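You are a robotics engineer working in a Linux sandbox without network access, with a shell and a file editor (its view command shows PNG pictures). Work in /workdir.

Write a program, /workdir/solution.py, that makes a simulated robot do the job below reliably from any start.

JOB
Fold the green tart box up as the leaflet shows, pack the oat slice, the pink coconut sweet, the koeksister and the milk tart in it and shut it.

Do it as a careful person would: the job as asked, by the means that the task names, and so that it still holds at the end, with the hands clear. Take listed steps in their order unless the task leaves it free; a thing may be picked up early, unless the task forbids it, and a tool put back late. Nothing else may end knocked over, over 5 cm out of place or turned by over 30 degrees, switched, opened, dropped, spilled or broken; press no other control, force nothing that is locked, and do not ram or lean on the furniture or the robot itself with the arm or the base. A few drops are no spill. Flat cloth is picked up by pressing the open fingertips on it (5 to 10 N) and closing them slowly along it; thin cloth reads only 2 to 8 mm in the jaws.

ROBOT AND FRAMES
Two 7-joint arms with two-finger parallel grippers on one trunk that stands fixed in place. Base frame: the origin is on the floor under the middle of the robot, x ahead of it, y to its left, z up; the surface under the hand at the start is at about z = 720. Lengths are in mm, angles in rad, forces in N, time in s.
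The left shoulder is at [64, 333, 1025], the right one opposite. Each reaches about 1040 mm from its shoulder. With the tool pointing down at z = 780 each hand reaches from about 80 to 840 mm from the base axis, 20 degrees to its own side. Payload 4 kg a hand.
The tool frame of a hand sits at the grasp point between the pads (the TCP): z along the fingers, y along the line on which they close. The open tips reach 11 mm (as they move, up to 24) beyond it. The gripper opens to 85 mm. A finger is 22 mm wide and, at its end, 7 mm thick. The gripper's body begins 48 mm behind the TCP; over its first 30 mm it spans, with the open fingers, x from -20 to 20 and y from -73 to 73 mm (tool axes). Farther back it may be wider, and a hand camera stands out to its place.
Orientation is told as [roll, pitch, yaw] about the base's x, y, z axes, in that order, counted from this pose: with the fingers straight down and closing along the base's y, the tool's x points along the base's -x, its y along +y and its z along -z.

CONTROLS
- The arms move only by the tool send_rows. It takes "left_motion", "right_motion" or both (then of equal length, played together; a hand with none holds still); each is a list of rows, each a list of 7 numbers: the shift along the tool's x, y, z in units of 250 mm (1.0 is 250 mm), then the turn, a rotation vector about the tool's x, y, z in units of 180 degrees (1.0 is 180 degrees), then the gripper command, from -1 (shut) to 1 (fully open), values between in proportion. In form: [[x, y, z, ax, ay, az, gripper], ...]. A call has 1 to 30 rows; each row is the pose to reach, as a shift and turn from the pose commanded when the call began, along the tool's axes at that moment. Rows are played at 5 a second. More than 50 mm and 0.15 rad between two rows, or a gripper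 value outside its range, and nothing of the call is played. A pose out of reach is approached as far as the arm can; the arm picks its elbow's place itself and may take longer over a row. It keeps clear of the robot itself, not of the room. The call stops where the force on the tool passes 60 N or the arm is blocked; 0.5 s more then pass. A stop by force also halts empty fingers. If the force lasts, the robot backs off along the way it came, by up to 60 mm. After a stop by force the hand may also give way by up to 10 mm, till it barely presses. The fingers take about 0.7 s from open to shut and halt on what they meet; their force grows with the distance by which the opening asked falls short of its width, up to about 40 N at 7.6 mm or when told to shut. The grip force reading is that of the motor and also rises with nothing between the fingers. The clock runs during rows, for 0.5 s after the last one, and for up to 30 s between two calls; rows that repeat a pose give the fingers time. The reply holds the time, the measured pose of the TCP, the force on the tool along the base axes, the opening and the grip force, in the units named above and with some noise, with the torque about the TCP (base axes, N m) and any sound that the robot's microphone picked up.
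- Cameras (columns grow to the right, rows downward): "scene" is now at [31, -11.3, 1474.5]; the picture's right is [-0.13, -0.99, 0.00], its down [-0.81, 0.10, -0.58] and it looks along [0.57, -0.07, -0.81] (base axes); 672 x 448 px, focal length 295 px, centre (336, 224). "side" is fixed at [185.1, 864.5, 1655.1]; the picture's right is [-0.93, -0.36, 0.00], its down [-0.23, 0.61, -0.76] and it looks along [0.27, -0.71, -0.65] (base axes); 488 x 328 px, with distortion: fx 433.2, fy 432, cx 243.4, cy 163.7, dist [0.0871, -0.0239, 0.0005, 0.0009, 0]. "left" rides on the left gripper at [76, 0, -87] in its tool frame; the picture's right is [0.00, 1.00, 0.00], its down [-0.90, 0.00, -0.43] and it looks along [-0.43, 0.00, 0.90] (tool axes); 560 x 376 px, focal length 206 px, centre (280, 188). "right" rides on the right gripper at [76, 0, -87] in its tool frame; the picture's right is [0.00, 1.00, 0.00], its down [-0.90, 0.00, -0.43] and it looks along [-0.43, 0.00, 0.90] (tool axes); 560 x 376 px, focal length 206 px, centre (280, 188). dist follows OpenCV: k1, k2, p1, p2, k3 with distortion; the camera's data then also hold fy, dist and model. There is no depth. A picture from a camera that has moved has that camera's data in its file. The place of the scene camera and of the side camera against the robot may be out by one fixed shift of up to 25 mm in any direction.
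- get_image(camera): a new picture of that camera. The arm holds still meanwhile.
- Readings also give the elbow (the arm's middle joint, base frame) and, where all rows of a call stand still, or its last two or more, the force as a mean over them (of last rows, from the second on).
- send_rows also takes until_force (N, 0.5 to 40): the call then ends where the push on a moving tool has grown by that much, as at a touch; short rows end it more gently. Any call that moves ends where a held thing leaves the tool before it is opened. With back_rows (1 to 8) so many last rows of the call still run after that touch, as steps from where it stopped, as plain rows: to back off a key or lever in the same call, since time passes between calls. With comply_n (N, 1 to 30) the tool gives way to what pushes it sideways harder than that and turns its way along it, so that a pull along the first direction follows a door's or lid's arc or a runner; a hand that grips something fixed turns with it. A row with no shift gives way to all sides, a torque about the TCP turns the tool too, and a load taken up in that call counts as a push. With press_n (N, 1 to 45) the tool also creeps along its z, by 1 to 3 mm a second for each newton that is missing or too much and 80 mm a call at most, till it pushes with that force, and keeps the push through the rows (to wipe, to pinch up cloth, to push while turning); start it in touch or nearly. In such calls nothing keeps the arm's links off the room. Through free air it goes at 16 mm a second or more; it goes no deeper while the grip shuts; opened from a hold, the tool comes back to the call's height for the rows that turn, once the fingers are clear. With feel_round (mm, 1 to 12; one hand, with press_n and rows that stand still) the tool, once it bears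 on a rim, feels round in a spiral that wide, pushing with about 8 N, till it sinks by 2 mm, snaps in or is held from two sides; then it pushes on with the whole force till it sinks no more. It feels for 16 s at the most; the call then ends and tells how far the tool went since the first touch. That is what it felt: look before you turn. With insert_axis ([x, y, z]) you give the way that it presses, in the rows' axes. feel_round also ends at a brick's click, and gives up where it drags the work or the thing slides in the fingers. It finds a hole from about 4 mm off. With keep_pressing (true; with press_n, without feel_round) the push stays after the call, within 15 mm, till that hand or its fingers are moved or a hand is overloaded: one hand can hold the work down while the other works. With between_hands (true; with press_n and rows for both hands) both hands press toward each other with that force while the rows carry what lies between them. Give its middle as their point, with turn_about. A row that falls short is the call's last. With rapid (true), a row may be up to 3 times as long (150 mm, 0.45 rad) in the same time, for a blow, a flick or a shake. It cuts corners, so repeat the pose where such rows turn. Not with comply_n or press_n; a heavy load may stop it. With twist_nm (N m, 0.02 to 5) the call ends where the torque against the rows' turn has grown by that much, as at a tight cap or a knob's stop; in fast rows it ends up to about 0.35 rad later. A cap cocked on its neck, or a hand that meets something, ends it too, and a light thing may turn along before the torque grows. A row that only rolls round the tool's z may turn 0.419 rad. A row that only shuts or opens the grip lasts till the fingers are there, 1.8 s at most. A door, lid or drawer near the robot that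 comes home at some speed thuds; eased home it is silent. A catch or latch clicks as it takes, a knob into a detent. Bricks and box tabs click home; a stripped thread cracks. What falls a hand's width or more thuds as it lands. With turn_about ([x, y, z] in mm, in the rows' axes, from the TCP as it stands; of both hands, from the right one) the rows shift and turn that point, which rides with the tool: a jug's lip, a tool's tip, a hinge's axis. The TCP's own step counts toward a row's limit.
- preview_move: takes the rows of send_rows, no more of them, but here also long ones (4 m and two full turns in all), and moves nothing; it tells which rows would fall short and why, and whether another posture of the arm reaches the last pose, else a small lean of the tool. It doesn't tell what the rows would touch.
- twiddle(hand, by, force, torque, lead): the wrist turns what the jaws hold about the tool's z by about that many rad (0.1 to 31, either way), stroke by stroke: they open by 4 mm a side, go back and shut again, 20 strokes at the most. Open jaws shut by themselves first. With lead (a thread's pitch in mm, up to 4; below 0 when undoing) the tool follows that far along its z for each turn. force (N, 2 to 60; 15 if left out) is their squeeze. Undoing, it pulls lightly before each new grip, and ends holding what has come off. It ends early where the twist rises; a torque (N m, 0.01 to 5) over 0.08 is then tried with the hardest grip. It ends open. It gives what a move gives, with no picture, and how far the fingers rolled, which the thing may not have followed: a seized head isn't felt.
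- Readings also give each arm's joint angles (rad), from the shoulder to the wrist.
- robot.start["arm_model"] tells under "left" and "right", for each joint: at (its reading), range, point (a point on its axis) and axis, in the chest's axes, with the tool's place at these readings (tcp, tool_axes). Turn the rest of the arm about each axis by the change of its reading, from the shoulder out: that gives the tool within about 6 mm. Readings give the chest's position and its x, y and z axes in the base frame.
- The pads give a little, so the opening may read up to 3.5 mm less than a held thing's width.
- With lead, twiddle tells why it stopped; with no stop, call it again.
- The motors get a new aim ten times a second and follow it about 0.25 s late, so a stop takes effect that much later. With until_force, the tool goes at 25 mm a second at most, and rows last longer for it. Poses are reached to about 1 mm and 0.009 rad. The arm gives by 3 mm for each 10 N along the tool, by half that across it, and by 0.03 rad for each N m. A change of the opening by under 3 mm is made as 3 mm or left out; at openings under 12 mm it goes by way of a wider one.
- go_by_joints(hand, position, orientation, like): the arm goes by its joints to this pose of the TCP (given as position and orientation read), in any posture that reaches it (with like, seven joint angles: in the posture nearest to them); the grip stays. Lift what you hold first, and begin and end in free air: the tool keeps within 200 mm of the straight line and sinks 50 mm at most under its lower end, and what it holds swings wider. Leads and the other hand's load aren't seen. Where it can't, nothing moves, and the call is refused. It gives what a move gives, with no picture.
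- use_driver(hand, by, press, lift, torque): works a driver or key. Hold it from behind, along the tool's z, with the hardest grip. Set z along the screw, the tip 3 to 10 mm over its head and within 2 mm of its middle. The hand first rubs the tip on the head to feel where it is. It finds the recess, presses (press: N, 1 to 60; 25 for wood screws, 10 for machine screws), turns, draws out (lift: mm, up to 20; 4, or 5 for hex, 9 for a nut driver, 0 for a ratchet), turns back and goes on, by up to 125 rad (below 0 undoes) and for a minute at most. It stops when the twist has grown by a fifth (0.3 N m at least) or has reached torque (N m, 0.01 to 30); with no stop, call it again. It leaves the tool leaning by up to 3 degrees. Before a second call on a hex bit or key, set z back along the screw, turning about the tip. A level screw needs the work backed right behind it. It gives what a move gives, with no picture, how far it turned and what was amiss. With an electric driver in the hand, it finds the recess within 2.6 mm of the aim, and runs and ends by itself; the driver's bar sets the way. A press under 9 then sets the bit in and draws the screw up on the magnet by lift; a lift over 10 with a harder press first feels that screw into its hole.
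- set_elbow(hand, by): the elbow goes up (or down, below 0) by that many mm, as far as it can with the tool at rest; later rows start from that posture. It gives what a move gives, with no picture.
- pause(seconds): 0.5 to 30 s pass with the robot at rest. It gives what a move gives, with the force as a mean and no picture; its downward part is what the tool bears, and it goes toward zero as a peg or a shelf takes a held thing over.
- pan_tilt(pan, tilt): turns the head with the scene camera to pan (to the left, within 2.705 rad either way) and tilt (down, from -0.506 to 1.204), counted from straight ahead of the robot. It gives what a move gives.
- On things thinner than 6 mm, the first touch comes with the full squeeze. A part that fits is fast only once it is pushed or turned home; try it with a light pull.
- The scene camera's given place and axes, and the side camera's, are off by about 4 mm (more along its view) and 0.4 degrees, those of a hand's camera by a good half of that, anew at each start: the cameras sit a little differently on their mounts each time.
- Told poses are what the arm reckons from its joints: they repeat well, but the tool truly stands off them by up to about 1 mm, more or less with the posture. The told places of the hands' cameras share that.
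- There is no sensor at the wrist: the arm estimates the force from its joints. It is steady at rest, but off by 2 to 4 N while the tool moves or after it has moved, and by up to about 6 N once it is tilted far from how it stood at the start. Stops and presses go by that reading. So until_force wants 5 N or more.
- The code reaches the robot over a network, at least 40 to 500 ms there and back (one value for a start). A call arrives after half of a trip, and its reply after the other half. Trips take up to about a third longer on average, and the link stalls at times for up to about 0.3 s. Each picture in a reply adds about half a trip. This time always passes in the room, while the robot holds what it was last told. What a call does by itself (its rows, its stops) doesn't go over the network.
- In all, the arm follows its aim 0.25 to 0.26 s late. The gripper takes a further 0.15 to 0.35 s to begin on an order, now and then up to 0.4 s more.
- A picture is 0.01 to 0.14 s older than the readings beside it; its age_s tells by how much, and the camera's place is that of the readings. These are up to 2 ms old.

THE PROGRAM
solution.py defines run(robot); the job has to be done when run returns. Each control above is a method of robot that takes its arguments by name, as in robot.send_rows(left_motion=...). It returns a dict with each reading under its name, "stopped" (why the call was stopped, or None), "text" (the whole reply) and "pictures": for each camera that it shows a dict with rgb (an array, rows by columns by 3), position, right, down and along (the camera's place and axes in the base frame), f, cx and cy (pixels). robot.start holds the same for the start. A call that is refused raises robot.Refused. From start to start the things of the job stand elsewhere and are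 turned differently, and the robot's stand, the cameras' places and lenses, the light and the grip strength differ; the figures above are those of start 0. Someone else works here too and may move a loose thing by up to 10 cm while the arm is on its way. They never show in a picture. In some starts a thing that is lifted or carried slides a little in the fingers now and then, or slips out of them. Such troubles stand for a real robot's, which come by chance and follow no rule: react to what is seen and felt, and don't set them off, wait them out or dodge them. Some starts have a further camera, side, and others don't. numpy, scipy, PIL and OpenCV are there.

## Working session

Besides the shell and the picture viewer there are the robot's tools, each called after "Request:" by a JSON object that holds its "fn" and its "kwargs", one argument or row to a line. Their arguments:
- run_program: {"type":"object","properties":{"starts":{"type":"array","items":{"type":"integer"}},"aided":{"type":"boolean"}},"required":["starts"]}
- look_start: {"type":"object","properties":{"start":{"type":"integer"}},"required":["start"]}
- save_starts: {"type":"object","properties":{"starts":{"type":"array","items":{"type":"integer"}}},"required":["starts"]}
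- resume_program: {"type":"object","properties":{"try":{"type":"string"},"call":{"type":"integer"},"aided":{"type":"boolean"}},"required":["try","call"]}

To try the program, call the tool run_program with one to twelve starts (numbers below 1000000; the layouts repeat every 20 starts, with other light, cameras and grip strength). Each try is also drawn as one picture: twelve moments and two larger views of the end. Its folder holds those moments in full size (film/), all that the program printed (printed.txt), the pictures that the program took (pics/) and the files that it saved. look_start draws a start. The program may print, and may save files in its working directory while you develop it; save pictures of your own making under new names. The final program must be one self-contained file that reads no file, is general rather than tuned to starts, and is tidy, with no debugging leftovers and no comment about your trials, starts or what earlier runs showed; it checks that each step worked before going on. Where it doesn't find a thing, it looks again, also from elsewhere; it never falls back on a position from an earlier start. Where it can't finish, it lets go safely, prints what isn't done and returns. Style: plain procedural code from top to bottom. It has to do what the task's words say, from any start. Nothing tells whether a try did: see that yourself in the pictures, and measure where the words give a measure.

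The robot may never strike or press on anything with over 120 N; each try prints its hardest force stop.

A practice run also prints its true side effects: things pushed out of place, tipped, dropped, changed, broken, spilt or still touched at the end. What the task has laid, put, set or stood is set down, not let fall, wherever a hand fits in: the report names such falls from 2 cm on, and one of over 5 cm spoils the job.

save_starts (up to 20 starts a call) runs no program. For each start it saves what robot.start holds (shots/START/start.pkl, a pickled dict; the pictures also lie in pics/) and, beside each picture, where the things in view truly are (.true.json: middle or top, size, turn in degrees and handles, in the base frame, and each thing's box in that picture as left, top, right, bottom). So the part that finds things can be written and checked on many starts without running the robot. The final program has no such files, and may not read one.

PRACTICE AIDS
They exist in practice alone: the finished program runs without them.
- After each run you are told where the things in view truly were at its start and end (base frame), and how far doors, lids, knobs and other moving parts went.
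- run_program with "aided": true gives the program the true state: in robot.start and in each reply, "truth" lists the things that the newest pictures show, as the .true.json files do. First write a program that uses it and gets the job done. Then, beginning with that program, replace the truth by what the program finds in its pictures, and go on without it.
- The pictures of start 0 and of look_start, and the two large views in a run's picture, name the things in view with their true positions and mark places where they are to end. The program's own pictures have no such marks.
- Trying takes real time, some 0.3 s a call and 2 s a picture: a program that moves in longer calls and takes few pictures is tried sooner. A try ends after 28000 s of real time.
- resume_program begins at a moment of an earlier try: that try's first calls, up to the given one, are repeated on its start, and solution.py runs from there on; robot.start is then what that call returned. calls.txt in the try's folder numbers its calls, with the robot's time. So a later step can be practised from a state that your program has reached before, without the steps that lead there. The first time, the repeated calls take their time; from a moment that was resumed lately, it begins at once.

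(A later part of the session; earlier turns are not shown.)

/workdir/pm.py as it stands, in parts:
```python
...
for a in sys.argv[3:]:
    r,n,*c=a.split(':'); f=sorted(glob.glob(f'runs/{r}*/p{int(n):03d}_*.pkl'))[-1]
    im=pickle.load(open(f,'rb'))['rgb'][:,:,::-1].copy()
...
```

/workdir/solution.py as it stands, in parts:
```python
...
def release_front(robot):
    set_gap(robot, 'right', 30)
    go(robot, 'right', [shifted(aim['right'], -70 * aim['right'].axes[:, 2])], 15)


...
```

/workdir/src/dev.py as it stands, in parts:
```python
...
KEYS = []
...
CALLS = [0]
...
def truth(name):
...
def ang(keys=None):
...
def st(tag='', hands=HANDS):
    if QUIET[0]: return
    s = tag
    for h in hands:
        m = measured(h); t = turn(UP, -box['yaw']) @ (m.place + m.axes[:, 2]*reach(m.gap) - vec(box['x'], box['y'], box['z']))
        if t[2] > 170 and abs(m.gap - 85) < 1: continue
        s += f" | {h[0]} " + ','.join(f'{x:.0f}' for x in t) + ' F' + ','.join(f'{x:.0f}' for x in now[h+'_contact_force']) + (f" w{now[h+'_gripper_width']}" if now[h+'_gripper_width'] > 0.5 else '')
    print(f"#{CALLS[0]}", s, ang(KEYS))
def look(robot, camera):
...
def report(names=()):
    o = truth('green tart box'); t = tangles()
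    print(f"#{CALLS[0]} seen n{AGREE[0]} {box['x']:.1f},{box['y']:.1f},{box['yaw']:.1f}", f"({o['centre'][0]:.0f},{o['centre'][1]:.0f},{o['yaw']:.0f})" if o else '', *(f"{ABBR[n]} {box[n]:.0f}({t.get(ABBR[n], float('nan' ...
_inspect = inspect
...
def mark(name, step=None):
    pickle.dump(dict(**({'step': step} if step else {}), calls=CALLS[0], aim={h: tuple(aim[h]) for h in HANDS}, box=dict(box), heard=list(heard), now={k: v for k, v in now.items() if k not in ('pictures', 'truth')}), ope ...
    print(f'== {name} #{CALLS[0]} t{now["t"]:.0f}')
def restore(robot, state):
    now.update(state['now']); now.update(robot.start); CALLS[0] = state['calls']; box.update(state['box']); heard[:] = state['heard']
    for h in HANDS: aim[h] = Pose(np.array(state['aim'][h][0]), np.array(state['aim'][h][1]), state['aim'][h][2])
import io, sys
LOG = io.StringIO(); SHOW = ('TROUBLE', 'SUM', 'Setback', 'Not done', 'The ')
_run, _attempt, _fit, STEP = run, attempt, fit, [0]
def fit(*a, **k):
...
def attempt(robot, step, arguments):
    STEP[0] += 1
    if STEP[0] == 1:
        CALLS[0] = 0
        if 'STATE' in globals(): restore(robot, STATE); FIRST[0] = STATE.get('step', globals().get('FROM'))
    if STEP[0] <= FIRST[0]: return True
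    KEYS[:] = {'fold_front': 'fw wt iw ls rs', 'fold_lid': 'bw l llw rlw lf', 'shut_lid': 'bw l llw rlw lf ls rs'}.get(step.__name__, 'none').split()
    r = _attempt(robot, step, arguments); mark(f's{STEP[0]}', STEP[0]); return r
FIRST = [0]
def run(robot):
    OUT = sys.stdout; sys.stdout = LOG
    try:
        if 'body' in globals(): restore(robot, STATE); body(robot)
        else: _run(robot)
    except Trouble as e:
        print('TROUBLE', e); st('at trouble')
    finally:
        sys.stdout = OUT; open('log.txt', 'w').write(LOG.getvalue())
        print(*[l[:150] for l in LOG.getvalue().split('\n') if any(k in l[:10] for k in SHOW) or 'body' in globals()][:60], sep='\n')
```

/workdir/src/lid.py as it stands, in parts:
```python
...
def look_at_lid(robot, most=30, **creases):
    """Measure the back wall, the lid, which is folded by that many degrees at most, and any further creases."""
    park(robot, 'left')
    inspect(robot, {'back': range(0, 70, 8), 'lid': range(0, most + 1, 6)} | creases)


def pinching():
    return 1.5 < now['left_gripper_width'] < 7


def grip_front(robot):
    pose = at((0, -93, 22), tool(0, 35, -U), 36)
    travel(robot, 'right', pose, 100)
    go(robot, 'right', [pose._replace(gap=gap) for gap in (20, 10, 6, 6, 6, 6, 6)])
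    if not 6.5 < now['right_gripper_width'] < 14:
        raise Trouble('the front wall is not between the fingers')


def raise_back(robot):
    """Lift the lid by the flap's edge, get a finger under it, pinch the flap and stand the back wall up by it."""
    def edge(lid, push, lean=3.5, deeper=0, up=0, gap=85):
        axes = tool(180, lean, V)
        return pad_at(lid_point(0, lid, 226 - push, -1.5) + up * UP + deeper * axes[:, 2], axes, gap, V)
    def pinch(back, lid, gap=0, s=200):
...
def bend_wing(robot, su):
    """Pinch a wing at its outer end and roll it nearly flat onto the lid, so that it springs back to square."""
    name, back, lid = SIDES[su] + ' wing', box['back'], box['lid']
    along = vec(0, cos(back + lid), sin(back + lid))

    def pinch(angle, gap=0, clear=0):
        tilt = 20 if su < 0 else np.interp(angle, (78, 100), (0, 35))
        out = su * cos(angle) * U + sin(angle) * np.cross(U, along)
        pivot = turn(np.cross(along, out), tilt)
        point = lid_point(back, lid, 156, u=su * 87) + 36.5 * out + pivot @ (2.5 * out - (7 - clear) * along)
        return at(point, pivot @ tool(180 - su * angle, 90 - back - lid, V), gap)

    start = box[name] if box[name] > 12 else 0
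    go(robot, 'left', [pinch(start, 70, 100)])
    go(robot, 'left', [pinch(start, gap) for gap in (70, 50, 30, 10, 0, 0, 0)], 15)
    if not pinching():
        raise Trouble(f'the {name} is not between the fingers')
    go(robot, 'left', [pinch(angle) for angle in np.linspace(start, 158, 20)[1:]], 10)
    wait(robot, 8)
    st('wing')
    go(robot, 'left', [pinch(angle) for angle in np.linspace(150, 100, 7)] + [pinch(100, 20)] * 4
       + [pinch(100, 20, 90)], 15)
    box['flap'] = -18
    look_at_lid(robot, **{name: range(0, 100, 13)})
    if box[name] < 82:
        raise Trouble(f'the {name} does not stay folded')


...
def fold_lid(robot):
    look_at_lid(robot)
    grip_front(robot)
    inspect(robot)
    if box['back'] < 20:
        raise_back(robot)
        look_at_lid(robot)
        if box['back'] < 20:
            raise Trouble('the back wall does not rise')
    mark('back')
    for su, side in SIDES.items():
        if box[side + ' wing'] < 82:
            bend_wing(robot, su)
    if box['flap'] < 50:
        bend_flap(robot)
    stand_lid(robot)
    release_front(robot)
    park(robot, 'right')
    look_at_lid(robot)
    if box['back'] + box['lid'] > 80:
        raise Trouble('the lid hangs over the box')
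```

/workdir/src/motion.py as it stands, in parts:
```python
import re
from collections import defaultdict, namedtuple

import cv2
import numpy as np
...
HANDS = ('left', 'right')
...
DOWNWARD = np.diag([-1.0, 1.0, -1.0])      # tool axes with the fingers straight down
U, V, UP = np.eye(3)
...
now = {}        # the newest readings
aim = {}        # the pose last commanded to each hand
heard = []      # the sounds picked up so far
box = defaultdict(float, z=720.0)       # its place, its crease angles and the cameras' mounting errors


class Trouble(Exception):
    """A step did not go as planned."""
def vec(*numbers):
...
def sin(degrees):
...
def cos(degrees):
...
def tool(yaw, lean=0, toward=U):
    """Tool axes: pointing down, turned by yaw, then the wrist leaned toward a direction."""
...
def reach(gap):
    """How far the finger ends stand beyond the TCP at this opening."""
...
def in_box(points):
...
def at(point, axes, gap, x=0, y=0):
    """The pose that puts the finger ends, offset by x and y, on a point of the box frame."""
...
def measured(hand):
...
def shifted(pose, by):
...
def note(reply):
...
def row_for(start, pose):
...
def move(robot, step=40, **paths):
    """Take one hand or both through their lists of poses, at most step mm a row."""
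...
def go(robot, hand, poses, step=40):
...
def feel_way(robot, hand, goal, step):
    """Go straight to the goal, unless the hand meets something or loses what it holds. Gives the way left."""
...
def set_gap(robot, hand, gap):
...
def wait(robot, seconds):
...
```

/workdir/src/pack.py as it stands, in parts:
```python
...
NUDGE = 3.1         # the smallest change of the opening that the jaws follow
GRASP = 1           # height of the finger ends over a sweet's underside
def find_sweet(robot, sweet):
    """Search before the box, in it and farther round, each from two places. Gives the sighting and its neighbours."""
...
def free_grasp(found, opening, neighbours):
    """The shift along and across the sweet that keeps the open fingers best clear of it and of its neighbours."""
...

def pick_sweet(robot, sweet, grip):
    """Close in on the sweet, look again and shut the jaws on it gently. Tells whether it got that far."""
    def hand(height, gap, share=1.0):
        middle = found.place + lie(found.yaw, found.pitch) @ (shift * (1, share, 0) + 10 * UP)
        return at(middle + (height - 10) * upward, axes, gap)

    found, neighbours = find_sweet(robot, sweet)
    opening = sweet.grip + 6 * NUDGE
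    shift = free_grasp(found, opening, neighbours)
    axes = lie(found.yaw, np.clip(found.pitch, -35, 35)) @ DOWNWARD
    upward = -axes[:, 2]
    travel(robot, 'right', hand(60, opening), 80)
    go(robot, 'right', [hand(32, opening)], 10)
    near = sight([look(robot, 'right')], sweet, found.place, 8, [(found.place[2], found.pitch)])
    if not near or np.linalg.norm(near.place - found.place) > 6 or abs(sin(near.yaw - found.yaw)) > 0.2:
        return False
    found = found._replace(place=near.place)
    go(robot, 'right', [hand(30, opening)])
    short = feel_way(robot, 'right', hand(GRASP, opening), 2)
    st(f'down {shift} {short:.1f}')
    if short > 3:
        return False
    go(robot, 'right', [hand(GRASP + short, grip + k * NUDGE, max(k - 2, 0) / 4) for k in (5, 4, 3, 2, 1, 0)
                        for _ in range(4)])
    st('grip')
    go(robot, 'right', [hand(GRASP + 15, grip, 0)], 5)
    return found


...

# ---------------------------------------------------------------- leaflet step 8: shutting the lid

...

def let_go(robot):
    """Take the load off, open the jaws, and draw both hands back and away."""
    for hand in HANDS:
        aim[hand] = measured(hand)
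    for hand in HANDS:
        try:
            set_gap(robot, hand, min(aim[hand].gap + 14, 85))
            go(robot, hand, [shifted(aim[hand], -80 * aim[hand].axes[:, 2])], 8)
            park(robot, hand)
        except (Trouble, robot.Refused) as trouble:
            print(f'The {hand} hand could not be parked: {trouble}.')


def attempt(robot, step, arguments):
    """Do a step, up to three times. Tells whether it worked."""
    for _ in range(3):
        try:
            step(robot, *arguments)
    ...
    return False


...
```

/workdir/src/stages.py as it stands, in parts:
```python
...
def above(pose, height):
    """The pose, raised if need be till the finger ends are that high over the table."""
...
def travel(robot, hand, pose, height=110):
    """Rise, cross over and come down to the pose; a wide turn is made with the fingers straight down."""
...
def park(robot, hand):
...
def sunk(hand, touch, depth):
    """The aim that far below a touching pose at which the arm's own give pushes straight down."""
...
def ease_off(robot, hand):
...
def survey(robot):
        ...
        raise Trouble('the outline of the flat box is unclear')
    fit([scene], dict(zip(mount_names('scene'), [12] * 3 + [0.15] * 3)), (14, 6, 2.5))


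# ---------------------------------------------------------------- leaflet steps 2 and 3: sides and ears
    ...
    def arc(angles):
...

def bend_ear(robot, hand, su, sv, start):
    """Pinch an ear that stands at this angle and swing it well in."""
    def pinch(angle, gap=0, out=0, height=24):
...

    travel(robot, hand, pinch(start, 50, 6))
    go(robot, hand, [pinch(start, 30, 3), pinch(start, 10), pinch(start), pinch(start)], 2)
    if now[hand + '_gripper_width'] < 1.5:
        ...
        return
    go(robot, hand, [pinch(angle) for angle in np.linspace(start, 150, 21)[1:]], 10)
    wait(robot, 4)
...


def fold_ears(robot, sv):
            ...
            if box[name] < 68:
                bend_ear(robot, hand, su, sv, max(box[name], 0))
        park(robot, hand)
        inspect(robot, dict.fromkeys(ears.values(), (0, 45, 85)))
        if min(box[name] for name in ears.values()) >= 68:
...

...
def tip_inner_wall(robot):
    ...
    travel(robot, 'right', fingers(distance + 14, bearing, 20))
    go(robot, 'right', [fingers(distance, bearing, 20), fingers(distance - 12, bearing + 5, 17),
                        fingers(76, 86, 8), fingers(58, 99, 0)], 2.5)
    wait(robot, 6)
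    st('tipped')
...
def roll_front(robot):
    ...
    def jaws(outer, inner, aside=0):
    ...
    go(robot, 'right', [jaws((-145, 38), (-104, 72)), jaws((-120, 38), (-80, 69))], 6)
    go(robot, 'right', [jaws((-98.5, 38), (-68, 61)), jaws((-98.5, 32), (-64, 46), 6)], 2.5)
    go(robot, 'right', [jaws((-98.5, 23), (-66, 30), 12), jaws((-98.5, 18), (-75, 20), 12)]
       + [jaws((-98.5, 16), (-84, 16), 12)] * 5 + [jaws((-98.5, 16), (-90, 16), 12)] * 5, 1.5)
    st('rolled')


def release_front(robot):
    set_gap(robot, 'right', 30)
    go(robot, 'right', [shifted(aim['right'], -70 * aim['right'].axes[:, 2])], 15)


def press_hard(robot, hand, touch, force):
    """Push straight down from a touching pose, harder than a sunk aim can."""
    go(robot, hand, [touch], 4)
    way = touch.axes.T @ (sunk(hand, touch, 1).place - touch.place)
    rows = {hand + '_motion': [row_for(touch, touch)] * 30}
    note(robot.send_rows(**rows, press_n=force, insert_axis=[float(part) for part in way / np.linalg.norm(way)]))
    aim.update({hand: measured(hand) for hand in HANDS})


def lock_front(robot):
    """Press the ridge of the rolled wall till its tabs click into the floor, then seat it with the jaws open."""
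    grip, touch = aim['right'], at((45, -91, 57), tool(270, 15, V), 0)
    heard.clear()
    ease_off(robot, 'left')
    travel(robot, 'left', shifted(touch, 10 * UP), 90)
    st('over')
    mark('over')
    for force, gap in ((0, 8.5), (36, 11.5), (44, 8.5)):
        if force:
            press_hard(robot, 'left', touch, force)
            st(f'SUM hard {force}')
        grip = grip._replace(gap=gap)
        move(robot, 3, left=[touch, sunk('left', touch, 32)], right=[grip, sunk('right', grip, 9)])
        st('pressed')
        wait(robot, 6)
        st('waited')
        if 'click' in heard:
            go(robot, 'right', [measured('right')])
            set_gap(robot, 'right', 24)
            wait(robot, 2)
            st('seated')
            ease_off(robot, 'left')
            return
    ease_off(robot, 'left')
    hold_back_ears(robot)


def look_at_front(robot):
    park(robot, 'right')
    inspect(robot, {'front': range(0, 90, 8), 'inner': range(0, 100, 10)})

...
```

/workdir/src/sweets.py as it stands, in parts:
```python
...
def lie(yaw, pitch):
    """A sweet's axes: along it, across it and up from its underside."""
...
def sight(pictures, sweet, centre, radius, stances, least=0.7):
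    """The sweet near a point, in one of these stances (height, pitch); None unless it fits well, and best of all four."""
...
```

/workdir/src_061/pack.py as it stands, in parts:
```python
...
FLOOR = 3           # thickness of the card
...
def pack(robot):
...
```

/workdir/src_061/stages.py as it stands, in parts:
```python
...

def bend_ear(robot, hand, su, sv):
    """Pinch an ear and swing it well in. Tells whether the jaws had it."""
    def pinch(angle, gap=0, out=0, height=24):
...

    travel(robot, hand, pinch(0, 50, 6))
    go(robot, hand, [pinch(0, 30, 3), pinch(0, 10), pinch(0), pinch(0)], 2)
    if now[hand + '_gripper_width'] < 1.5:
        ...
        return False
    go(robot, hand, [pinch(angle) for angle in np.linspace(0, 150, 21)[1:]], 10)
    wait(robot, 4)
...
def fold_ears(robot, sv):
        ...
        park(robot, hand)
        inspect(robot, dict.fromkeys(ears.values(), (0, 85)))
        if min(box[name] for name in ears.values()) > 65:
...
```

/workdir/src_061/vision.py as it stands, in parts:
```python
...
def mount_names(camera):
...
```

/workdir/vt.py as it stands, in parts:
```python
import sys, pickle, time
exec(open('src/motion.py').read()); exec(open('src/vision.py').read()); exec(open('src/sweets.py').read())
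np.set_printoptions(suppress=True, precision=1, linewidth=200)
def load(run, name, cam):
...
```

```bash
cd /workdir && for s in 2 8 9 10; do echo "--- 063 $s"; sed -n '/== s5/,/== s6/p' runs/063_start$s/log.txt | grep -v "^==" | cut -c1-130; done; for s in 2 3 4 7; do echo "--- 062 $s"; grep -E "fw[ =]|click" runs/062_start$s/log.txt | head -9 | cut -c1-130; done
```

```text
--- 063 2
#128 seen n377 600.9,-28.6,-0.7 (601,-29,-1) fw -1(0) iw 2(0)
#134 seen n298 601.5,-27.7,-0.8 (601,-29,-1)
#155 seen n335 602.4,-26.1,-0.8 (601,-27,-1) fw 50(nan) iw 20(21)
#160 tipped | l -3,76,36 F0,-0,17 w87.1 | r 0,-87,59 F1,1,2 fw=48 iw=105 ls=92 rs=92 wt=13
#167 rolled | l -3,76,36 F0,-0,17 w87.1 | r -34,-93,18 F-1,2,4 w12.9 fw=91 iw=128 ls=92 rs=92 wt=46
#170 over | l 48,-90,72 F4,0,4 | r -35,-94,16 F-4,-1,4 w9.1 fw=90 iw=120 ls=92 rs=92 wt=59
#171 pressed | l 46,-86,54 F2,2,29 | r -35,-95,15 F-2,0,14 w9.1 fw=90 iw=111 ls=92 rs=92 wt=69
#172 waited | l 46,-86,54 F2,2,29 | r -35,-95,15 F-2,0,14 w9.1 fw=90 iw=110 ls=92 rs=92 wt=70
  ! #174 heard: click, click / stopped in row 30 (left hand): the arm was blocked
#174 SUM hard 36 | l 47,-87,53 F-2,1,2 | r -35,-95,11 F-2,-0,1 w9.4 fw=90 iw=86 ls=91 rs=91 wt=95
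#175 pressed | l 45,-89,52 F2,1,28 | r -39,-95,7 F-1,-0,1 w12.9 fw=90 iw=86 ls=91 rs=91 wt=95
#176 waited | l 45,-89,52 F2,1,29 | r -38,-95,7 F-1,0,0 w12.9 fw=90 iw=86 ls=91 rs=91 wt=95
#179 seated | l 45,-89,52 F2,1,29 | r -39,-95,7 F0,-0,0 w23.4 fw=90 iw=86 ls=91 rs=91 wt=95
#190 seen n421 601.3,-27.7,-0.9 (601,-28,-1) fw 87(90)
--- 063 8
#186 seen n346 595.1,-35.9,-0.7 (595,-36,-1) fw -2(0) iw 5(-0)
#192 seen n212 594.0,-35.3,-1.4 (595,-36,-1)
#213 seen n263 595.6,-31.7,-0.5 (596,-33,-1) fw 50(nan) iw 17(17)
#218 tipped | l -2,74,39 F0,0,20 w87.6 | r 0,-86,58 F-0,0,4 fw=48 iw=105 ls=92 rs=92 wt=14
#225 rolled | l -2,74,38 F0,0,20 w87.6 | r -34,-92,18 F-1,-1,8 w14.8 fw=91 iw=130 ls=92 rs=92 wt=40
#228 over | l 47,-89,71 F2,1,4 | r -35,-93,16 F-3,-1,5 w11.6 fw=91 iw=124 ls=92 rs=92 wt=52
  ! #229 heard: click, click
#229 pressed | l 47,-87,53 F4,1,28 | r -38,-93,8 F2,1,3 w9.1 fw=90 iw=98 ls=90 rs=89 wt=82
#230 waited | l 47,-87,53 F4,1,28 | r -39,-94,7 F2,4,2 w9.1 fw=90 iw=92 ls=90 rs=89 wt=89
#233 seated | l 46,-87,52 F4,1,28 | r -39,-93,6 F1,0,-1 w24.3 fw=90 iw=90 ls=90 rs=89 wt=91
#244 seen n398 592.4,-31.9,-0.2 (592,-32,0) fw 87(89)
--- 063 9
#128 seen n365 600.6,-30.5,-0.4 (601,-30,0) fw -4(0) iw 8(-0)
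#134 seen n290 602.1,-30.8,-0.4 (601,-30,0)
#155 seen n314 602.1,-29.9,-0.5 (602,-29,0) fw 53(nan) iw 15(18)
#160 tipped | l -3,77,36 F-2,-0,19 w87.4 | r 0,-87,59 F2,-1,2 fw=44 iw=104 ls=92 rs=92 wt=14
#167 rolled | l -3,77,36 F-3,-0,19 w87.4 | r -34,-91,16 F2,4,1 w13.3 fw=91 iw=128 ls=92 rs=92 wt=45
#170 over | l 48,-89,70 F2,-1,6 | r -35,-94,15 F-1,-2,0 w10.5 fw=90 iw=122 ls=92 rs=92 wt=55
  ! #171 heard: click, click
#171 pressed | l 47,-87,53 F0,1,30 | r -35,-95,9 F2,-0,4 w9.8 fw=90 iw=99 ls=91 rs=89 wt=82
#172 waited | l 46,-86,52 F0,1,29 | r -36,-95,8 F2,-0,2 w9.8 fw=90 iw=92 ls=91 rs=89 wt=89
#175 seated | l 46,-87,52 F0,1,29 | r -35,-95,9 F-0,-1,-1 w24.2 fw=90 iw=89 ls=91 rs=89 wt=92
#186 seen n371 601.2,-31.7,-0.0 (601,-31,0) fw 88(90)
--- 063 10
#128 seen n338 600.4,-30.7,-0.4 (601,-30,-1) fw -4(0) iw 9(-0)
#134 seen n311 599.5,-31.2,-0.6 (601,-30,-1)
#155 seen n283 599.8,-29.8,-0.5 (601,-29,-1) fw 53(nan) iw 15(15)
#160 tipped | l -2,76,39 F-1,2,20 w87.0 | r 1,-88,60 F0,2,3 fw=42 iw=99 ls=92 rs=92 wt=20
#167 rolled | l -2,76,39 F-1,1,20 w87.0 | r -34,-91,17 F1,4,2 w12.5 fw=91 iw=127 ls=92 rs=92 wt=47
#170 over | l 45,-88,65 F0,2,-1 | r -34,-96,16 F-2,-1,2 w10.6 fw=90 iw=123 ls=92 rs=92 wt=54
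  ! #171 heard: click, click / stopped in row 16 (right hand): the held thing left the tool
#172 pressed | l 45,-88,53 F-1,3,30 | r -36,-96,8 F2,-1,1 w9.5 fw=90 iw=97 ls=91 rs=89 wt=84
#173 waited | l 45,-88,52 F-0,2,29 | r -37,-96,8 F2,-1,1 w9.5 fw=90 iw=89 ls=91 rs=89 wt=92
#176 seated | l 45,-88,51 F-0,2,29 | r -36,-96,8 F-1,0,-1 w24.3 fw=90 iw=86 ls=91 rs=90 wt=94
#187 seen n357 601.0,-33.8,-0.2 (601,-33,0) fw 88(90)
--- 062 2
#141 seen 605.5,-28.5,-0.5 (604,-30,0) fw 50(nan) iw 20(20)
#146 tipped | l -3,78,35 F1,-1,15 w87.1 | r 0,-88,60 F0,-0,2 fw=48 iw=103 ls=92 rs=92 wt=13
#153 rolled | l -3,78,35 F1,-1,15 w87.1 | r -34,-92,18 F-0,4,4 w13.3 fw=91 iw=128 ls=92 rs=92 wt=44
#156 over | l 47,-89,71 F3,0,3 | r -36,-95,16 F-3,-0,0 w10.8 fw=90 iw=122 ls=92 rs=92 wt=55
  ! #157 heard: click, click
#157 pressed | l 46,-87,53 F3,1,27 | r -37,-96,9 F1,0,4 w9.4 fw=90 iw=99 ls=91 rs=89 wt=81
#158 waited | l 46,-87,52 F3,1,27 | r -38,-96,8 F2,0,2 w9.4 fw=90 iw=94 ls=91 rs=89 wt=87
#161 seated | l 46,-87,52 F3,1,26 | r -38,-96,9 F-2,1,0 w24.1 fw=90 iw=90 ls=91 rs=89 wt=91
#171 seen 603.0,-30.1,-0.5 (602,-31,-1) fw 87(89)
--- 062 3
#141 seen 604.7,-31.6,-0.7 (604,-29,-1) fw 54(nan) iw 12(14)
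#146 tipped | l -3,77,38 F0,0,18 w87.2 | r 0,-88,58 F1,1,4 fw=42 iw=100 ls=92 rs=92 wt=19
#153 rolled | l -2,77,38 F0,-0,18 w87.2 | r -35,-90,17 F-0,7,3 w12.0 fw=91 iw=127 ls=92 rs=92 wt=48
#156 over | l 47,-89,70 F4,3,2 | r -36,-95,16 F-3,0,4 w10.8 fw=90 iw=122 ls=92 rs=92 wt=55
  ! #157 heard: click, click
#157 pressed | l 46,-87,53 F2,4,28 | r -36,-96,11 F2,1,9 w9.6 fw=90 iw=97 ls=91 rs=89 wt=83
#158 waited | l 46,-86,52 F2,3,27 | r -36,-96,10 F2,1,7 w9.6 fw=90 iw=90 ls=91 rs=89 wt=91
#161 seated | l 45,-86,52 F2,3,27 | r -36,-96,10 F0,2,2 w24.0 fw=90 iw=88 ls=91 rs=90 wt=93
#171 seen 604.5,-34.7,-0.3 (603,-34,0) fw 88(90)
--- 062 4
#141 seen 598.0,-28.7,-0.4 (599,-28,0) fw 53(nan) iw 16(18)
#146 tipped | l -3,76,35 F-0,-2,17 w86.8 | r 0,-88,59 F-0,0,3 fw=44 iw=102 ls=92 rs=92 wt=15
#153 rolled | l -3,76,35 F-0,-3,17 w86.8 | r -35,-92,19 F-2,2,5 w12.1 fw=91 iw=126 ls=92 rs=92 wt=48
#156 over | l 47,-90,72 F5,-1,5 | r -35,-94,17 F-4,0,4 w10.4 fw=90 iw=122 ls=92 rs=92 wt=56
#157 pressed | l 47,-89,54 F8,-6,26 | r -38,-94,11 F-5,2,7 w9.5 fw=90 iw=111 ls=92 rs=91 wt=69
  ! #158 heard: click, click
#158 waited | l 46,-88,53 F8,-5,26 | r -38,-94,10 F-4,2,4 w9.5 fw=90 iw=100 ls=91 rs=91 wt=81
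#161 seated | l 46,-87,51 F4,-1,26 | r -38,-94,11 F-1,-2,1 w23.9 fw=90 iw=87 ls=91 rs=91 wt=93
#171 seen 595.4,-28.8,-0.2 (597,-29,0) fw 88(90)
--- 062 7
#141 seen 599.1,-29.7,-0.1 (601,-29,0) fw 54(nan) iw 15(18)
#146 tipped | l -2,77,37 F-2,1,18 w86.4 | r 1,-87,59 F2,1,2 fw=43 iw=104 ls=92 rs=92 wt=14
#153 rolled | l -3,77,37 F-2,0,18 w86.4 | r -35,-91,18 F-1,6,2 w13.0 fw=91 iw=127 ls=92 rs=92 wt=46
#156 over | l 47,-89,71 F3,0,3 | r -36,-95,16 F-4,-0,4 w10.8 fw=90 iw=122 ls=92 rs=92 wt=54
#157 pressed | l 45,-86,53 F2,3,27 | r -36,-96,11 F2,-0,5 w9.4 fw=90 iw=108 ls=91 rs=91 wt=72
  ! #158 heard: click, click
#158 waited | l 44,-86,52 F2,3,26 | r -36,-96,10 F2,-2,5 w9.7 fw=90 iw=95 ls=91 rs=90 wt=86
#161 seated | l 45,-86,51 F2,3,26 | r -36,-96,10 F-0,-0,0 w24.1 fw=90 iw=87 ls=91 rs=90 wt=93
#171 seen 598.8,-31.8,0.3 (599,-32,0) fw 87(90)
```

```bash
cd /workdir && grep -H -B1 -A1 -E "ELBOW|leant" runs/063_start*/log.txt runs/062_start*/log.txt | cut -c1-150 | head -40; python3 - <<'E'
import glob, json
for d in sorted(glob.glob('shots/*'), key=lambda s:int(s.split('/')[-1])):
    f = glob.glob(d+'/pics/*scene.true.json')+glob.glob(d+'/*scene.true.json')
    if not f: print(d,'none'); continue
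    t = json.load(open(f[0]))
    t = t if isinstance(t, list) else t.get('things', t)
    print(d, [(o['name'][:9], [round(x) for x in o.get('centre', o.get('top'))], round(o['yaw'])) for o in t if o['name'] in ('green tart box',) or 'board' in o['name']])
E
```

```text
runs/063_start3/log.txt-The left hand could not be parked: a pose is out of reach.
runs/063_start3/log.txt:  ! #366 the right upper arm leant on something, up to 35 N
runs/063_start3/log.txt:  ELBOW 366 [355.1, -466.0, 1292.0]
runs/063_start3/log.txt:  ! #367 the right upper arm leant on something, up to 30 N
runs/063_start3/log.txt-#372 seen n357 607.4,-61.5,-8.2 (607,-61,-8) bw 34(nan) l 11(12)
--
runs/063_start3/log.txt-The left hand could not be parked: a pose is out of reach.
runs/063_start3/log.txt:  ELBOW 394 [332.1, -423.9, 1332.1]
runs/063_start3/log.txt-#400 seen n350 607.1,-62.2,-8.2 (607,-62,-8) bw 34(nan) l 11(12)
--
runs/063_start3/log.txt-The left hand could not be parked: a pose is out of reach.
runs/063_start3/log.txt:  ELBOW 421 [334.0, -423.9, 1330.1]
runs/063_start3/log.txt-== s7 #422 t988
shots/0 [('green tar', [600, -29, 721], 0), ('cake boar', [592, -359, 725], -105)]
shots/1 [('green tar', [600, -29, 721], 0), ('cake boar', [601, -354, 725], -100)]
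shots/2 [('green tar', [600, -29, 721], 0), ('cake boar', [602, -358, 725], -93)]
shots/3 [('green tar', [600, -29, 721], 0), ('cake boar', [601, -357, 725], -93)]
shots/4 [('green tar', [600, -29, 721], 0), ('cake boar', [597, -346, 725], -98)]
shots/5 [('green tar', [600, -29, 721], 0), ('cake boar', [587, -352, 725], -94)]
shots/6 [('green tar', [600, -29, 721], 0), ('cake boar', [592, -328, 725], -91)]
shots/7 [('green tar', [600, -29, 721], 0), ('cake boar', [604, -352, 725], -87)]
shots/8 [('green tar', [600, -29, 721], 0), ('cake boar', [596, -362, 725], -91)]
shots/9 [('green tar', [600, -29, 721], 0), ('cake boar', [598, -360, 725], -86)]
shots/10 [('green tar', [600, -29, 721], 0), ('cake boar', [598, -344, 725], -96)]
shots/11 [('green tar', [600, -29, 721], 0), ('cake boar', [592, -363, 725], -89)]
shots/12 [('green tar', [600, -29, 721], 0), ('cake boar', [602, -357, 725], -89)]
shots/13 [('green tar', [600, -29, 721], 0), ('cake boar', [586, -367, 725], -91)]
shots/14 [('green tar', [600, -29, 721], 0), ('cake boar', [599, -356, 725], -96)]
shots/15 [('green tar', [600, -29, 721], 0), ('cake boar', [598, -347, 725], -84)]
shots/16 [('green tar', [602, -29, 721], 0), ('cake boar', [590, -346, 725], -90)]
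shots/17 [('green tar', [600, -29, 721], 0), ('cake boar', [587, -359, 725], -95)]
shots/18 [('green tar', [600, -29, 721], 0), ('cake boar', [590, -348, 725], -98)]
shots/19 [('green tar', [600, -29, 721], 0)]
```

```bash
cd /workdir && cp -r src src_063 && python3 - <<'E'
import re
def sub(path, old, new):
    s = open(path).read()
    assert s.count(old) == 1, (path, old, s.count(old))
    open(path, 'w').write(s.replace(old, new))

S = 'src/stages.py'
sub(S, "(0, 45, 85)))", "(0, 85)))")
sub(S, "bend_ear(robot, hand, su, sv, max(box[name], 0))", "bend_ear(robot, hand, su, sv)")
sub(S, '''def bend_ear(robot, hand, su, sv, start):
    """Pinch an ear that stands at this angle and swing it well in."""''', '''def bend_ear(robot, hand, su, sv):
    """Pinch a straight ear and swing it well in."""''')
sub(S, '''    travel(robot, hand, pinch(start, 50, 6))
    go(robot, hand, [pinch(start, 30, 3), pinch(start, 10), pinch(start), pinch(start)], 2)''',
'''    travel(robot, hand, pinch(0, 50, 6))
    go(robot, hand, [pinch(0, 30, 3), pinch(0, 10), pinch(0), pinch(0)], 2)''')
sub(S, "np.linspace(start, 150, 21)[1:]], 10)", "np.linspace(0, 150, 21)[1:]], 10)")

sub(S, '''    go(robot, 'right', [fingers(distance, bearing, 20), fingers(distance - 12, bearing + 5, 17),
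                        fingers(76, 86, 8), fingers(58, 99, 0)], 2.5)
''', '''    go(robot, 'right', [fingers(distance, bearing, 20), fingers(distance - 20, bearing - 8, 20)], 2.5)
    st('buckled')
    go(robot, 'right', [fingers(72, 80, 10), fingers(58, 99, 0)], 2.5)
''')
sub(S, '''    go(robot, 'right', [jaws((-98.5, 23), (-66, 30), 12), jaws((-98.5, 18), (-75, 20), 12)]
       + [jaws((-98.5, 16), (-84, 16), 12)] * 5 + [jaws((-98.5, 16), (-90, 16), 12)] * 5, 1.5)
    st('rolled')
''', '''    arc = [jaws((-98.5, 32), (-64, 46), 6), jaws((-98.5, 23), (-66, 30), 12), jaws((-98.5, 18), (-75, 20), 12)]
    for _ in range(3):
        go(robot, 'right', arc + [jaws((-98.5, 16), (-84, 16), 12)] * 5 + [jaws((-98.5, 16), (-90, 16), 12)] * 5, 1.5)
        wait(robot, 4)
        st('rolled')
        if now['right_gripper_width'] < 14:
            return
        go(robot, 'right', arc[::-1], 4)        # the tabs have jammed on the floor
    raise Trouble('the inner wall does not roll down')
''')
sub(S, "    go(robot, 'right', [jaws((-98.5, 38), (-68, 61)), jaws((-98.5, 32), (-64, 46), 6)], 2.5)\n",
       "    go(robot, 'right', [jaws((-98.5, 38), (-68, 61))], 2.5)\n")

s = open(S).read()
a, b = s.index('def press_hard'), s.index('def look_at_front')
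s = s[:a] + '''def press_hard(robot, hand, touch, force):
    """Push straight down from a touching pose, harder than a sunk aim can."""
    go(robot, hand, [touch], 4)
    way = touch.axes.T @ (sunk(hand, touch, 1).place - touch.place)
    rows = {hand + '_motion': [row_for(touch, touch)] * 30}
    reply = note(robot.send_rows(**rows, press_n=force, insert_axis=[float(part) for part in way / np.linalg.norm(way)]))
    aim.update({moved: measured(moved) for moved in (HANDS if reply['stopped'] else [hand])})


def lock_front(robot):
    """Press the ridge of the squeezed wall till its tabs click into the floor, then seat it with the jaws open."""
    grip, touch = aim['right'], at((45, -91, 57), tool(270, 15, V), 0)
    heard.clear()
    ease_off(robot, 'left')
    travel(robot, 'left', shifted(touch, 10 * UP), 90)
    st('over')
    mark('over')
    for squeeze, force in ((8.5, 36), (5.4, 44), (2.3, 44)):
        set_gap(robot, 'right', squeeze)
        move(robot, 3, left=[touch, sunk('left', touch, 32)],
             right=[pose._replace(gap=squeeze) for pose in (grip, sunk('right', grip, 9))])
        st('pressed')
        wait(robot, 6)
        st('waited')
        if 'click' not in heard:
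            press_hard(robot, 'left', touch, force)
            st(f'SUM hard {force}')
        go(robot, 'right', [measured('right')])
        set_gap(robot, 'right', 24)
        if 'click' in heard:
            go(robot, 'left', [sunk('left', touch, 32)], 4)
            wait(robot, 2)
            st('seated')
            break
        move(robot, 3, left=[shifted(touch, 4 * UP)], right=[grip._replace(gap=24)])
        st('again')
    ease_off(robot, 'left')


''' + s[b:]
open(S, 'w').write(s)
sub(S, '''    release_front(robot)
    ease_off(robot, 'left')
    for hand in HANDS:
        park(robot, hand)
    box.update(front=90''', '''    park(robot, 'left')
    st('left parked')
    release_front(robot)
    st('released')
    park(robot, 'right')
    box.update(front=90''')
sub(S, '''    go(robot, 'right', [shifted(aim['right'], -70 * aim['right'].axes[:, 2])], 15)
''', '''    go(robot, 'right', [shifted(aim['right'], -70 * aim['right'].axes[:, 2])], 15)
''')
sub(S, '''    fit([scene], dict(zip(mount_names('scene'), [12] * 3 + [0.15] * 3)), (14, 6, 2.5))
''', '''    fit([scene], dict(zip(mount_names('scene'), [12] * 3 + [0.15] * 3)), (14, 6, 2.5))
    home.update({name: box[name] for name in place})
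''')
sub('src/motion.py', "box = defaultdict(float, z=720.0)       # its place, its crease angles and the cameras' mounting errors\n",
    "box = defaultdict(float, z=720.0)       # its place, its crease angles and the cameras' mounting errors\nhome = {}       # where the box lay at first\n")

L = 'src/lid.py'
sub(L, '''def grip_front(robot):
    pose = at((0, -93, 22), tool(0, 35, -U), 36)
    travel(robot, 'right', pose, 100)
    go(robot, 'right', [pose._replace(gap=gap) for gap in (20, 10, 6, 6, 6, 6, 6)])
    if not 6.5 < now['right_gripper_width'] < 14:
        raise Trouble('the front wall is not between the fingers')
''', '''def grip_front(robot):
    """Hold the box by its front wall, and slide it back to where it lay."""
    def fingers(gap):
        return at((0, -93, 22), tool(0, 35, -U), gap)

    travel(robot, 'right', fingers(36), 100)
    go(robot, 'right', [fingers(gap) for gap in (20, 10, 6, 6, 6, 6, 6)])
    if not 6.5 < now['right_gripper_width'] < 14:
        raise Trouble('the front wall is not between the fingers')
    box.update(home)
    go(robot, 'right', [fingers(6)], 3)
''')
sub(L, "[pinch(start, 70, 100)])", "[pinch(start, 70, 85)])")

P = 'src/pack.py'
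s = open(P).read()
a, b = s.index('def pick_sweet'), s.index('# ---------------------------------------------------------------- leaflet step 8')
s = s[:a] + '''def pick_sweet(robot, sweet, found, shift, grip):
    """Close in on the sweet, look again and shut the jaws on it gently. Tells whether it got that far."""
    def hand(height, gap, share=1.0):
        middle = found.place + lie(found.yaw, found.pitch) @ (shift * (1, share, 0) + 10 * UP)
        return at(middle - (height - 10) * axes[:, 2], axes, gap)

    opening = sweet.grip + 6 * NUDGE
    axes = lie(found.yaw, np.clip(found.pitch, -35, 35)) @ DOWNWARD
    travel(robot, 'right', hand(60, opening), 80)
    go(robot, 'right', [hand(32, opening)], 10)
    near = sight([look(robot, 'right')], sweet, found.place, 8, [(found.place[2], found.pitch)])
    if not near or np.linalg.norm(near.place - found.place) > 6 or abs(sin(near.yaw - found.yaw)) > 0.2:
        return False
    found = found._replace(place=near.place)
    go(robot, 'right', [hand(30, opening)])
    short = feel_way(robot, 'right', hand(GRASP, opening), 2)
    st(f'down {shift} {short:.1f}')
    if short > 3:
        return False
    go(robot, 'right', [hand(GRASP + short, grip + k * NUDGE, max(k - 2, 0) / 4) for k in (5, 4, 3, 2, 1, 0)
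                        for _ in range(4)])
    st('grip')
    go(robot, 'right', [hand(GRASP + 15, grip, 0)], 5)
    return True


def in_jaws(robot, sweet):
    """Where the sweet shows between the fingers, if it does."""
    pose = aim['right']
    ends = in_box(pose.place) - reach(pose.gap) * UP
    stances = [(ends[2] - GRASP - slide, pitch) for slide in (0, 6, 12) for pitch in (0, -20, 20)]
    return sight([look(robot, 'right')], sweet, ends, 16, stances, 0.62)


def set_down(robot, sweet, spot):
    """Lower the jaws to the floor of the box, or till the sweet bears on something, and open them there."""
    def hand(height, opening=0):
        return at(spot + height * UP, tool(sweet.yaw), aim['right'].gap + opening)

    go(robot, 'right', [hand(62)], 8)
    for _ in range(3):
        short = feel_way(robot, 'right', hand(FLOOR + GRASP), 3)
        if short < 9 or not in_jaws(robot, sweet):
            break
    st(f'set {short:.1f}')
    go(robot, 'right', [hand(FLOOR + GRASP + short, 3 * NUDGE)] * 6)
    go(robot, 'right', [above(aim['right'], 80)], 15)


def pack_sweet(robot, sweet):
    grip = sweet.grip
    for _ in range(5):
        found, neighbours = find_sweet(robot, sweet)
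        if not found.pitch and np.linalg.norm(found.place - (*sweet.spot, FLOOR)) < 10:
            return
        shift = free_grasp(found, sweet.grip + 6 * NUDGE, neighbours)
        if not pick_sweet(robot, sweet, found, shift, grip):
            continue
        clear = 68 + 0.5 * max(abs(found.pitch) - 30, 0)
        spot = vec(*sweet.spot, 0) + shift[0] * lie(sweet.yaw, 0)[:, 0]
        go(robot, 'right', [above(aim['right'], clear), at(spot + clear * UP, tool(sweet.yaw), grip)], 25)
        if in_jaws(robot, sweet):
            set_down(robot, sweet, spot)
        else:
            grip = max(grip - 0.7, sweet.grip - 1.4)
        if sight([look(robot, 'right')], sweet, sweet.spot, 6, [(FLOOR, 0)]):
            return
    raise Trouble(f'the {sweet.name} is not in its place')


''' + s[b:]
a, b = s.index('def let_go'), s.index('def attempt')
s = s[:a] + '''def let_go(robot):
    """Take the load off, open the jaws, and draw both hands back and away."""
    for hand in HANDS:
        with suppress(Trouble, robot.Refused):
            go(robot, hand, [measured(hand)], 8)
            set_gap(robot, hand, min(aim[hand].gap + 14, 85))
            go(robot, hand, [shifted(aim[hand], -70 * aim[hand].axes[:, 2])], 8)
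        with suppress(Trouble, robot.Refused):
            note(robot.set_elbow(hand=hand, by=200))
            park(robot, hand)


''' + s[b:]
open(P, 'w').write(s)
sub('src/motion.py', "from collections import defaultdict, namedtuple\n", "from collections import defaultdict, namedtuple\nfrom contextlib import suppress\n")
E
grep -n "except Trouble" -A6 src/pack.py | head -20
```

```text
(no output)
```

```bash
cd /workdir && cat > ed.py <<'E'
def sub(path, old, new):
    s = open(path).read()
    assert s.count(old) == 1, (path, old, s.count(old))
    open(path, 'w').write(s.replace(old, new))
def swap(path, first, following, new):
    s = open(path).read()
    a = s.index(first); b = s.index(following, a) if following else len(s)
    open(path, 'w').write(s[:a] + new + s[b:])
M, Vi, W, S, L, P, D = (f'src/{n}.py' for n in 'motion vision sweets stages lid pack dev'.split())
E
python3 - <<'E'
from ed import *
sub(P, '''def pack_sweet(robot, sweet):
    grip = sweet.grip
''', '''def carry_sweet(robot, sweet):
    """Bring the sweet from wherever it lies to its place in the box, and again if it slips on the way."""
    grip = sweet.grip
''')
sub(P, '''    raise Trouble(f'the {sweet.name} is not in its place')
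''', '''    raise Trouble(f'the {sweet.name} is not in its place')


def pack_sweet(robot, sweet):
    set_gap(robot, 'right', 85)
    try:
        carry_sweet(robot, sweet)
    except Trouble:
        if aim['right'].gap <= sweet.grip:      # it may still be in the jaws, which must not open high up
            travel(robot, 'right', at((*sweet.spot, 68), tool(sweet.yaw), aim['right'].gap), 68)
            set_down(robot, sweet, vec(*sweet.spot, 0))
        raise
''')
sub(P, "[shifted(aim[hand], -70 * aim[hand].axes[:, 2])], 8)", "[shifted(aim[hand], -70 * aim[hand].axes[:, 2])._replace(gap=85)], 8)")
sub(S, "    set_gap(robot, 'right', 30)\n", "    set_gap(robot, 'right', 50)\n")
sub(D, '''    print(f"#{CALLS[0]}", s, ang(KEYS))''', '''    o = truth('green tart box')
    print(f"#{CALLS[0]}", s, ang(KEYS), f"B{o['centre'][0]:.0f},{o['centre'][1]:.0f},{o['yaw']:.0f}" if o else '')''')
sub(D, "box=dict(box), heard=list(heard), now=", "box=dict(box), home=dict(home), heard=list(heard), now=")
sub(D, "box.update(state['box']); heard", "box.update(state['box']); home.update(state.get('home', dict(x=600, y=-29, yaw=0))); heard")
sub(D, "        if 'STATE' in globals(): restore(robot, STATE); FIRST[0] = STATE.get('step', globals().get('FROM'))",
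       "        if 'STATES' in globals(): state = pick_state(robot); restore(robot, state); FIRST[0] = state.get('step', globals().get('FROM'))")
sub(D, "    if STEP[0] <= FIRST[0]: return True\n", "    if STEP[0] <= FIRST[0] or STEP[0] > globals().get('LAST', 99): return True\n")
sub(D, "restore(robot, STATE); body(robot)", "restore(robot, pick_state(robot)); body(robot)")
sub(D, "import io, sys\n", "def pick_state(robot):\n    return min(STATES, key=lambda s: abs(s['now']['t'] - robot.start['t']))\nimport io, sys\n")
E
cat > mk.sh <<'E'
# usage: sh mk.sh [RUN:MARK ...]  -> solution.py (dev build); embeds those saved states for resumes (picked by robot time)
cat $(for f in motion vision sweets stages lid pack; do [ -f src/$f.py ] && echo src/$f.py; done) src/dev.py body.py > solution.py
if [ -n "$1" ]; then python3 - "$@" >> solution.py <<'PY'
import sys, pickle, glob, numpy as np
def plain(x):
    if isinstance(x, dict): return {k: plain(v) for k, v in x.items()}
    if isinstance(x, (list, tuple, np.ndarray)): return [plain(v) for v in x]
    return x.item() if isinstance(x, np.generic) else x
states = []
for a in sys.argv[1:]:
    r, m = a.split(':')
    run = sorted(glob.glob(f'runs/{r}'))[-1]
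    s = pickle.load(open(f'{run}/mark_{m}.pkl', 'rb')); states.append(plain(s)); print(run, 'call', s['calls'], 't', s['now']['t'], file=sys.stderr)
print('STATES =', repr(states))
PY
fi
python3 -m py_compile solution.py
E
echo "LAST = 6" > body.py; sh mk.sh 063_start3:s5 063_start2:s5
```

```text
runs/063_start3 call 145 t 360.6
runs/063_start2 call 123 t 313.8
```

Request:
{"fn": "resume_program", "kwargs": {
  "try": "063_start3",
  "call": 145,
  "aided": true
}}

```text
start 3: the program ran to its end; ended at 519 s after 66 calls; force stops 0; side effects: none; picture: runs/064_start3/film.png
truly, at the start (base frame, mm): green tart box middle [600.0, -29.0, 721.0], turned 0.0 degrees; oat slice middle [565.0, -355.0, 739.0], turned -98.0 degrees; green tart box inside top [600.0, -27.0, 723.0], turned 0.0 degrees; pink coconut sweet middle [499.0, -352.0, 740.0], turned -86.0 degrees; koeksister middle [629.0, -359.0, 740.0], turned -89.0 degrees; milk tart middle [699.0, -363.0, 740.0], turned -93.0 degrees; green tart box left side middle [483.0, -29.0, 721.0], turned to 0.0 degrees (shut 90.0, open 0.0); green tart box left back ear middle [483.0, 93.0, 721.0], turned to 0.0 degrees (shut 90.0, open 0.0); green tart box left front ear middle [483.0, -151.0, 721.0], turned to -0.0 degrees (shut 90.0, open 0.0); green tart box left lid wing middle [493.0, 214.0, 721.0], turned to 0.0 degrees (shut 90.0, open 0.0); green tart box back wall middle [600.0, 94.0, 721.0], turned to -0.0 degrees (shut 90.0, open 0.0); cake board middle [601.0, -357.0, 725.0], turned -93.0 degrees; green tart box front wall middle [600.0, -151.0, 721.0], turned to -0.0 degrees (shut 90.0, open 0.0); green tart box wall top middle [600.0, -180.0, 721.0], turned to -0.0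 degrees (shut 90.0, open 0.0); green tart box lid middle [600.0, 211.0, 721.0], turned to 0.0 degrees (shut 90.0, open 0.0); right curtain middle [257.0, -535.0, 1430.0], slid to 480.9 (shut 0.0, open 566.0)
truly, at the end (base frame, mm): green tart box middle [604.0, -31.0, 722.0], turned 0.0 degrees; oat slice middle [565.0, -355.0, 739.0], turned -98.0 degrees; green tart box inside top [604.0, -30.0, 723.0], turned 0.0 degrees; pink coconut sweet middle [499.0, -352.0, 740.0], turned -86.0 degrees; koeksister middle [629.0, -359.0, 740.0], turned -89.0 degrees; milk tart middle [699.0, -363.0, 740.0], turned -93.0 degrees; green tart box wall top middle [604.0, -125.0, 773.0], turned to 88.8 degrees (shut 90.0, open 0.0); green tart box front wall middle [604.0, -128.0, 747.0], turned to 89.4 degrees (shut 90.0, open 0.0); green tart box inner wall middle [604.0, -121.0, 748.0], turned to 90.3 degrees (shut 90.0, open 0.0); green tart box right front ear middle [667.0, -125.0, 747.0], turned to 89.6 degrees (shut 90.0, open 0.0); green tart box left front ear middle [542.0, -124.0, 747.0], turned to 89.6 degrees (shut 90.0, open 0.0); cake board middle [601.0, -357.0, 725.0], turned -93.0 degrees; green tart box right side middle [696.0, -32.0, 747.0], turned to 89.2 degrees (shut 90.0, open 0.0); green tart box left side middle [513.0, -31.0, 747.0], turned to 89.2 degrees (shut 90.0, open 0.0); green tart box lid middle [605.0, 208.0, 721.0], turned to 0.0 degrees (shut 90.0, open 0.0); green tart box lid flap middle [605.0, 320.0, 721.0], turned to 0.0 degrees (shut 90.0, open 0.0)
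truly, parts that move: green tart box left side turns from 90 (shut) to 0 (open) degrees: 0 at the start, 0 to 138 on the way, 89.2 at the end; green tart box left back ear turns from 90 (shut) to 0 (open) degrees: 0 at the start, -7 to 150.4 on the way, 89.6 at the end; green tart box left front ear turns from 90 (shut) to 0 (open) degrees: -0 at the start, -7 to 149.7 on the way, 89.6 at the end; green tart box left lid wing turns from 90 (shut) to 0 (open) degrees: 0 at the start, 0 to 0 on the way, 0 at the end; green tart box back wall turns from 90 (shut) to 0 (open) degrees: -0 at the start, -0.6 to 1.2 on the way, -0 at the end; green tart box front wall turns from 90 (shut) to 0 (open) degrees: -0 at the start, -0 to 90.6 on the way, 89.4 at the end; green tart box wall top turns from 90 (shut) to 0 (open) degrees: -0 at the start, -0 to 90.2 on the way, 88.8 at the end; green tart box lid turns from 90 (shut) to 0 (open) degrees: 0 at the start, 0 to 0 on the way, 0 at the end
The box is folded, packed and shut.
```

```bash
cd /workdir && cut -c1-150 runs/064_start3/log.txt
```

```text
#150 seen n377 603.8,-29.3,0.0 (603,-28,0) fw -3(0) iw 9(-0)
#156 seen n270 604.4,-30.0,-0.4 (603,-28,0)
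#177 seen n340 604.2,-28.4,-0.0 (604,-26,0) fw 54(nan) iw 12(10)
#180 buckled | l -1,76,37 F2,1,17 w87.6 | r -0,-149,74 F-3,-3,8 fw=20 iw=32 ls=92 rs=92 wt=33 B604,-26,0
#182 tipped | l -1,76,37 F2,1,17 w87.6 | r -0,-86,60 F-0,1,4 fw=41 iw=85 ls=92 rs=92 wt=34 B604,-26,0
#191 rolled | l -1,76,37 F2,0,16 w87.6 | r -36,-91,16 F0,6,3 w10.4 fw=90 iw=122 ls=92 rs=92 wt=56 B604,-26,0
#194 over | l 45,-88,66 F2,2,-1 | r -35,-96,15 F-1,0,2 w10.4 fw=90 iw=121 ls=92 rs=92 wt=57 B604,-31,0
== over #194 t484
  ! #196 heard: click, click
#196 pressed | l 45,-88,53 F2,2,27 | r -36,-96,10 F3,0,5 w9.6 fw=90 iw=99 ls=89 rs=89 wt=81 B605,-31,0
#197 waited | l 46,-88,53 F2,2,26 | r -36,-96,9 F3,0,4 w9.6 fw=90 iw=94 ls=89 rs=89 wt=87 B604,-31,0
#201 seated | l 45,-88,52 F2,2,26 | r -37,-96,10 F1,1,1 w24.0 fw=90 iw=90 ls=89 rs=89 wt=90 B604,-31,0
#204 left parked | r -36,-97,9 F1,1,2 w24.0 fw=89 iw=90 ls=89 rs=89 wt=89 B604,-31,0
#206 released | r -52,-95,81 F-0,1,2 w50.0 fw=89 iw=90 ls=89 rs=89 wt=89 B604,-31,0
#211 seen n349 604.8,-32.3,-0.2 (604,-31,0) fw 88(89)
== s6 #211 t518
The box is folded, packed and shut.
```

```bash
cd /workdir && cat > body.py <<'E'
LAST = 6
import inspect as _i
_src = open(__file__).read() if '__file__' in globals() else ''
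def tip_inner_wall(robot):
    def fingers(distance, bearing, lean):
        return at((0, -96.5 - distance * cos(bearing), 1.5 + distance * sin(bearing)), tool(90, lean, -V), 0)
    chain = np.cumsum([box[name] for name in ('front', 'ridge', 'inner')])
    out, up = vec(51, 7, 48.5) @ cos(chain), vec(51, 7, 48.5) @ sin(chain)
    distance, bearing = np.hypot(out, up), np.degrees(np.arctan2(up, out))
    travel(robot, 'right', fingers(distance + 14, bearing, 20))
    go(robot, 'right', [fingers(distance, bearing, 20), fingers(distance - 8, bearing + 12, 17), fingers(76, 92, 8), fingers(58, 99, 0)], 2.5)
    wait(robot, 6)
    st('tipped')
    go(robot, 'right', [fingers(90, 84, 8), fingers(120, 80, 8)], 8)
_lock, _n = lock_front, [0]
def lock_front(robot):
    _n[0] += 1
    if _n[0] > 1: return _lock(robot)
    ease_off(robot, 'left'); set_gap(robot, 'right', 24); st('unlocked')
E
sed -i '/^import inspect as _i/d; /^_src/d' body.py; sh mk.sh 063_start3:s5
```

```text
runs/063_start3 call 145 t 360.6
```

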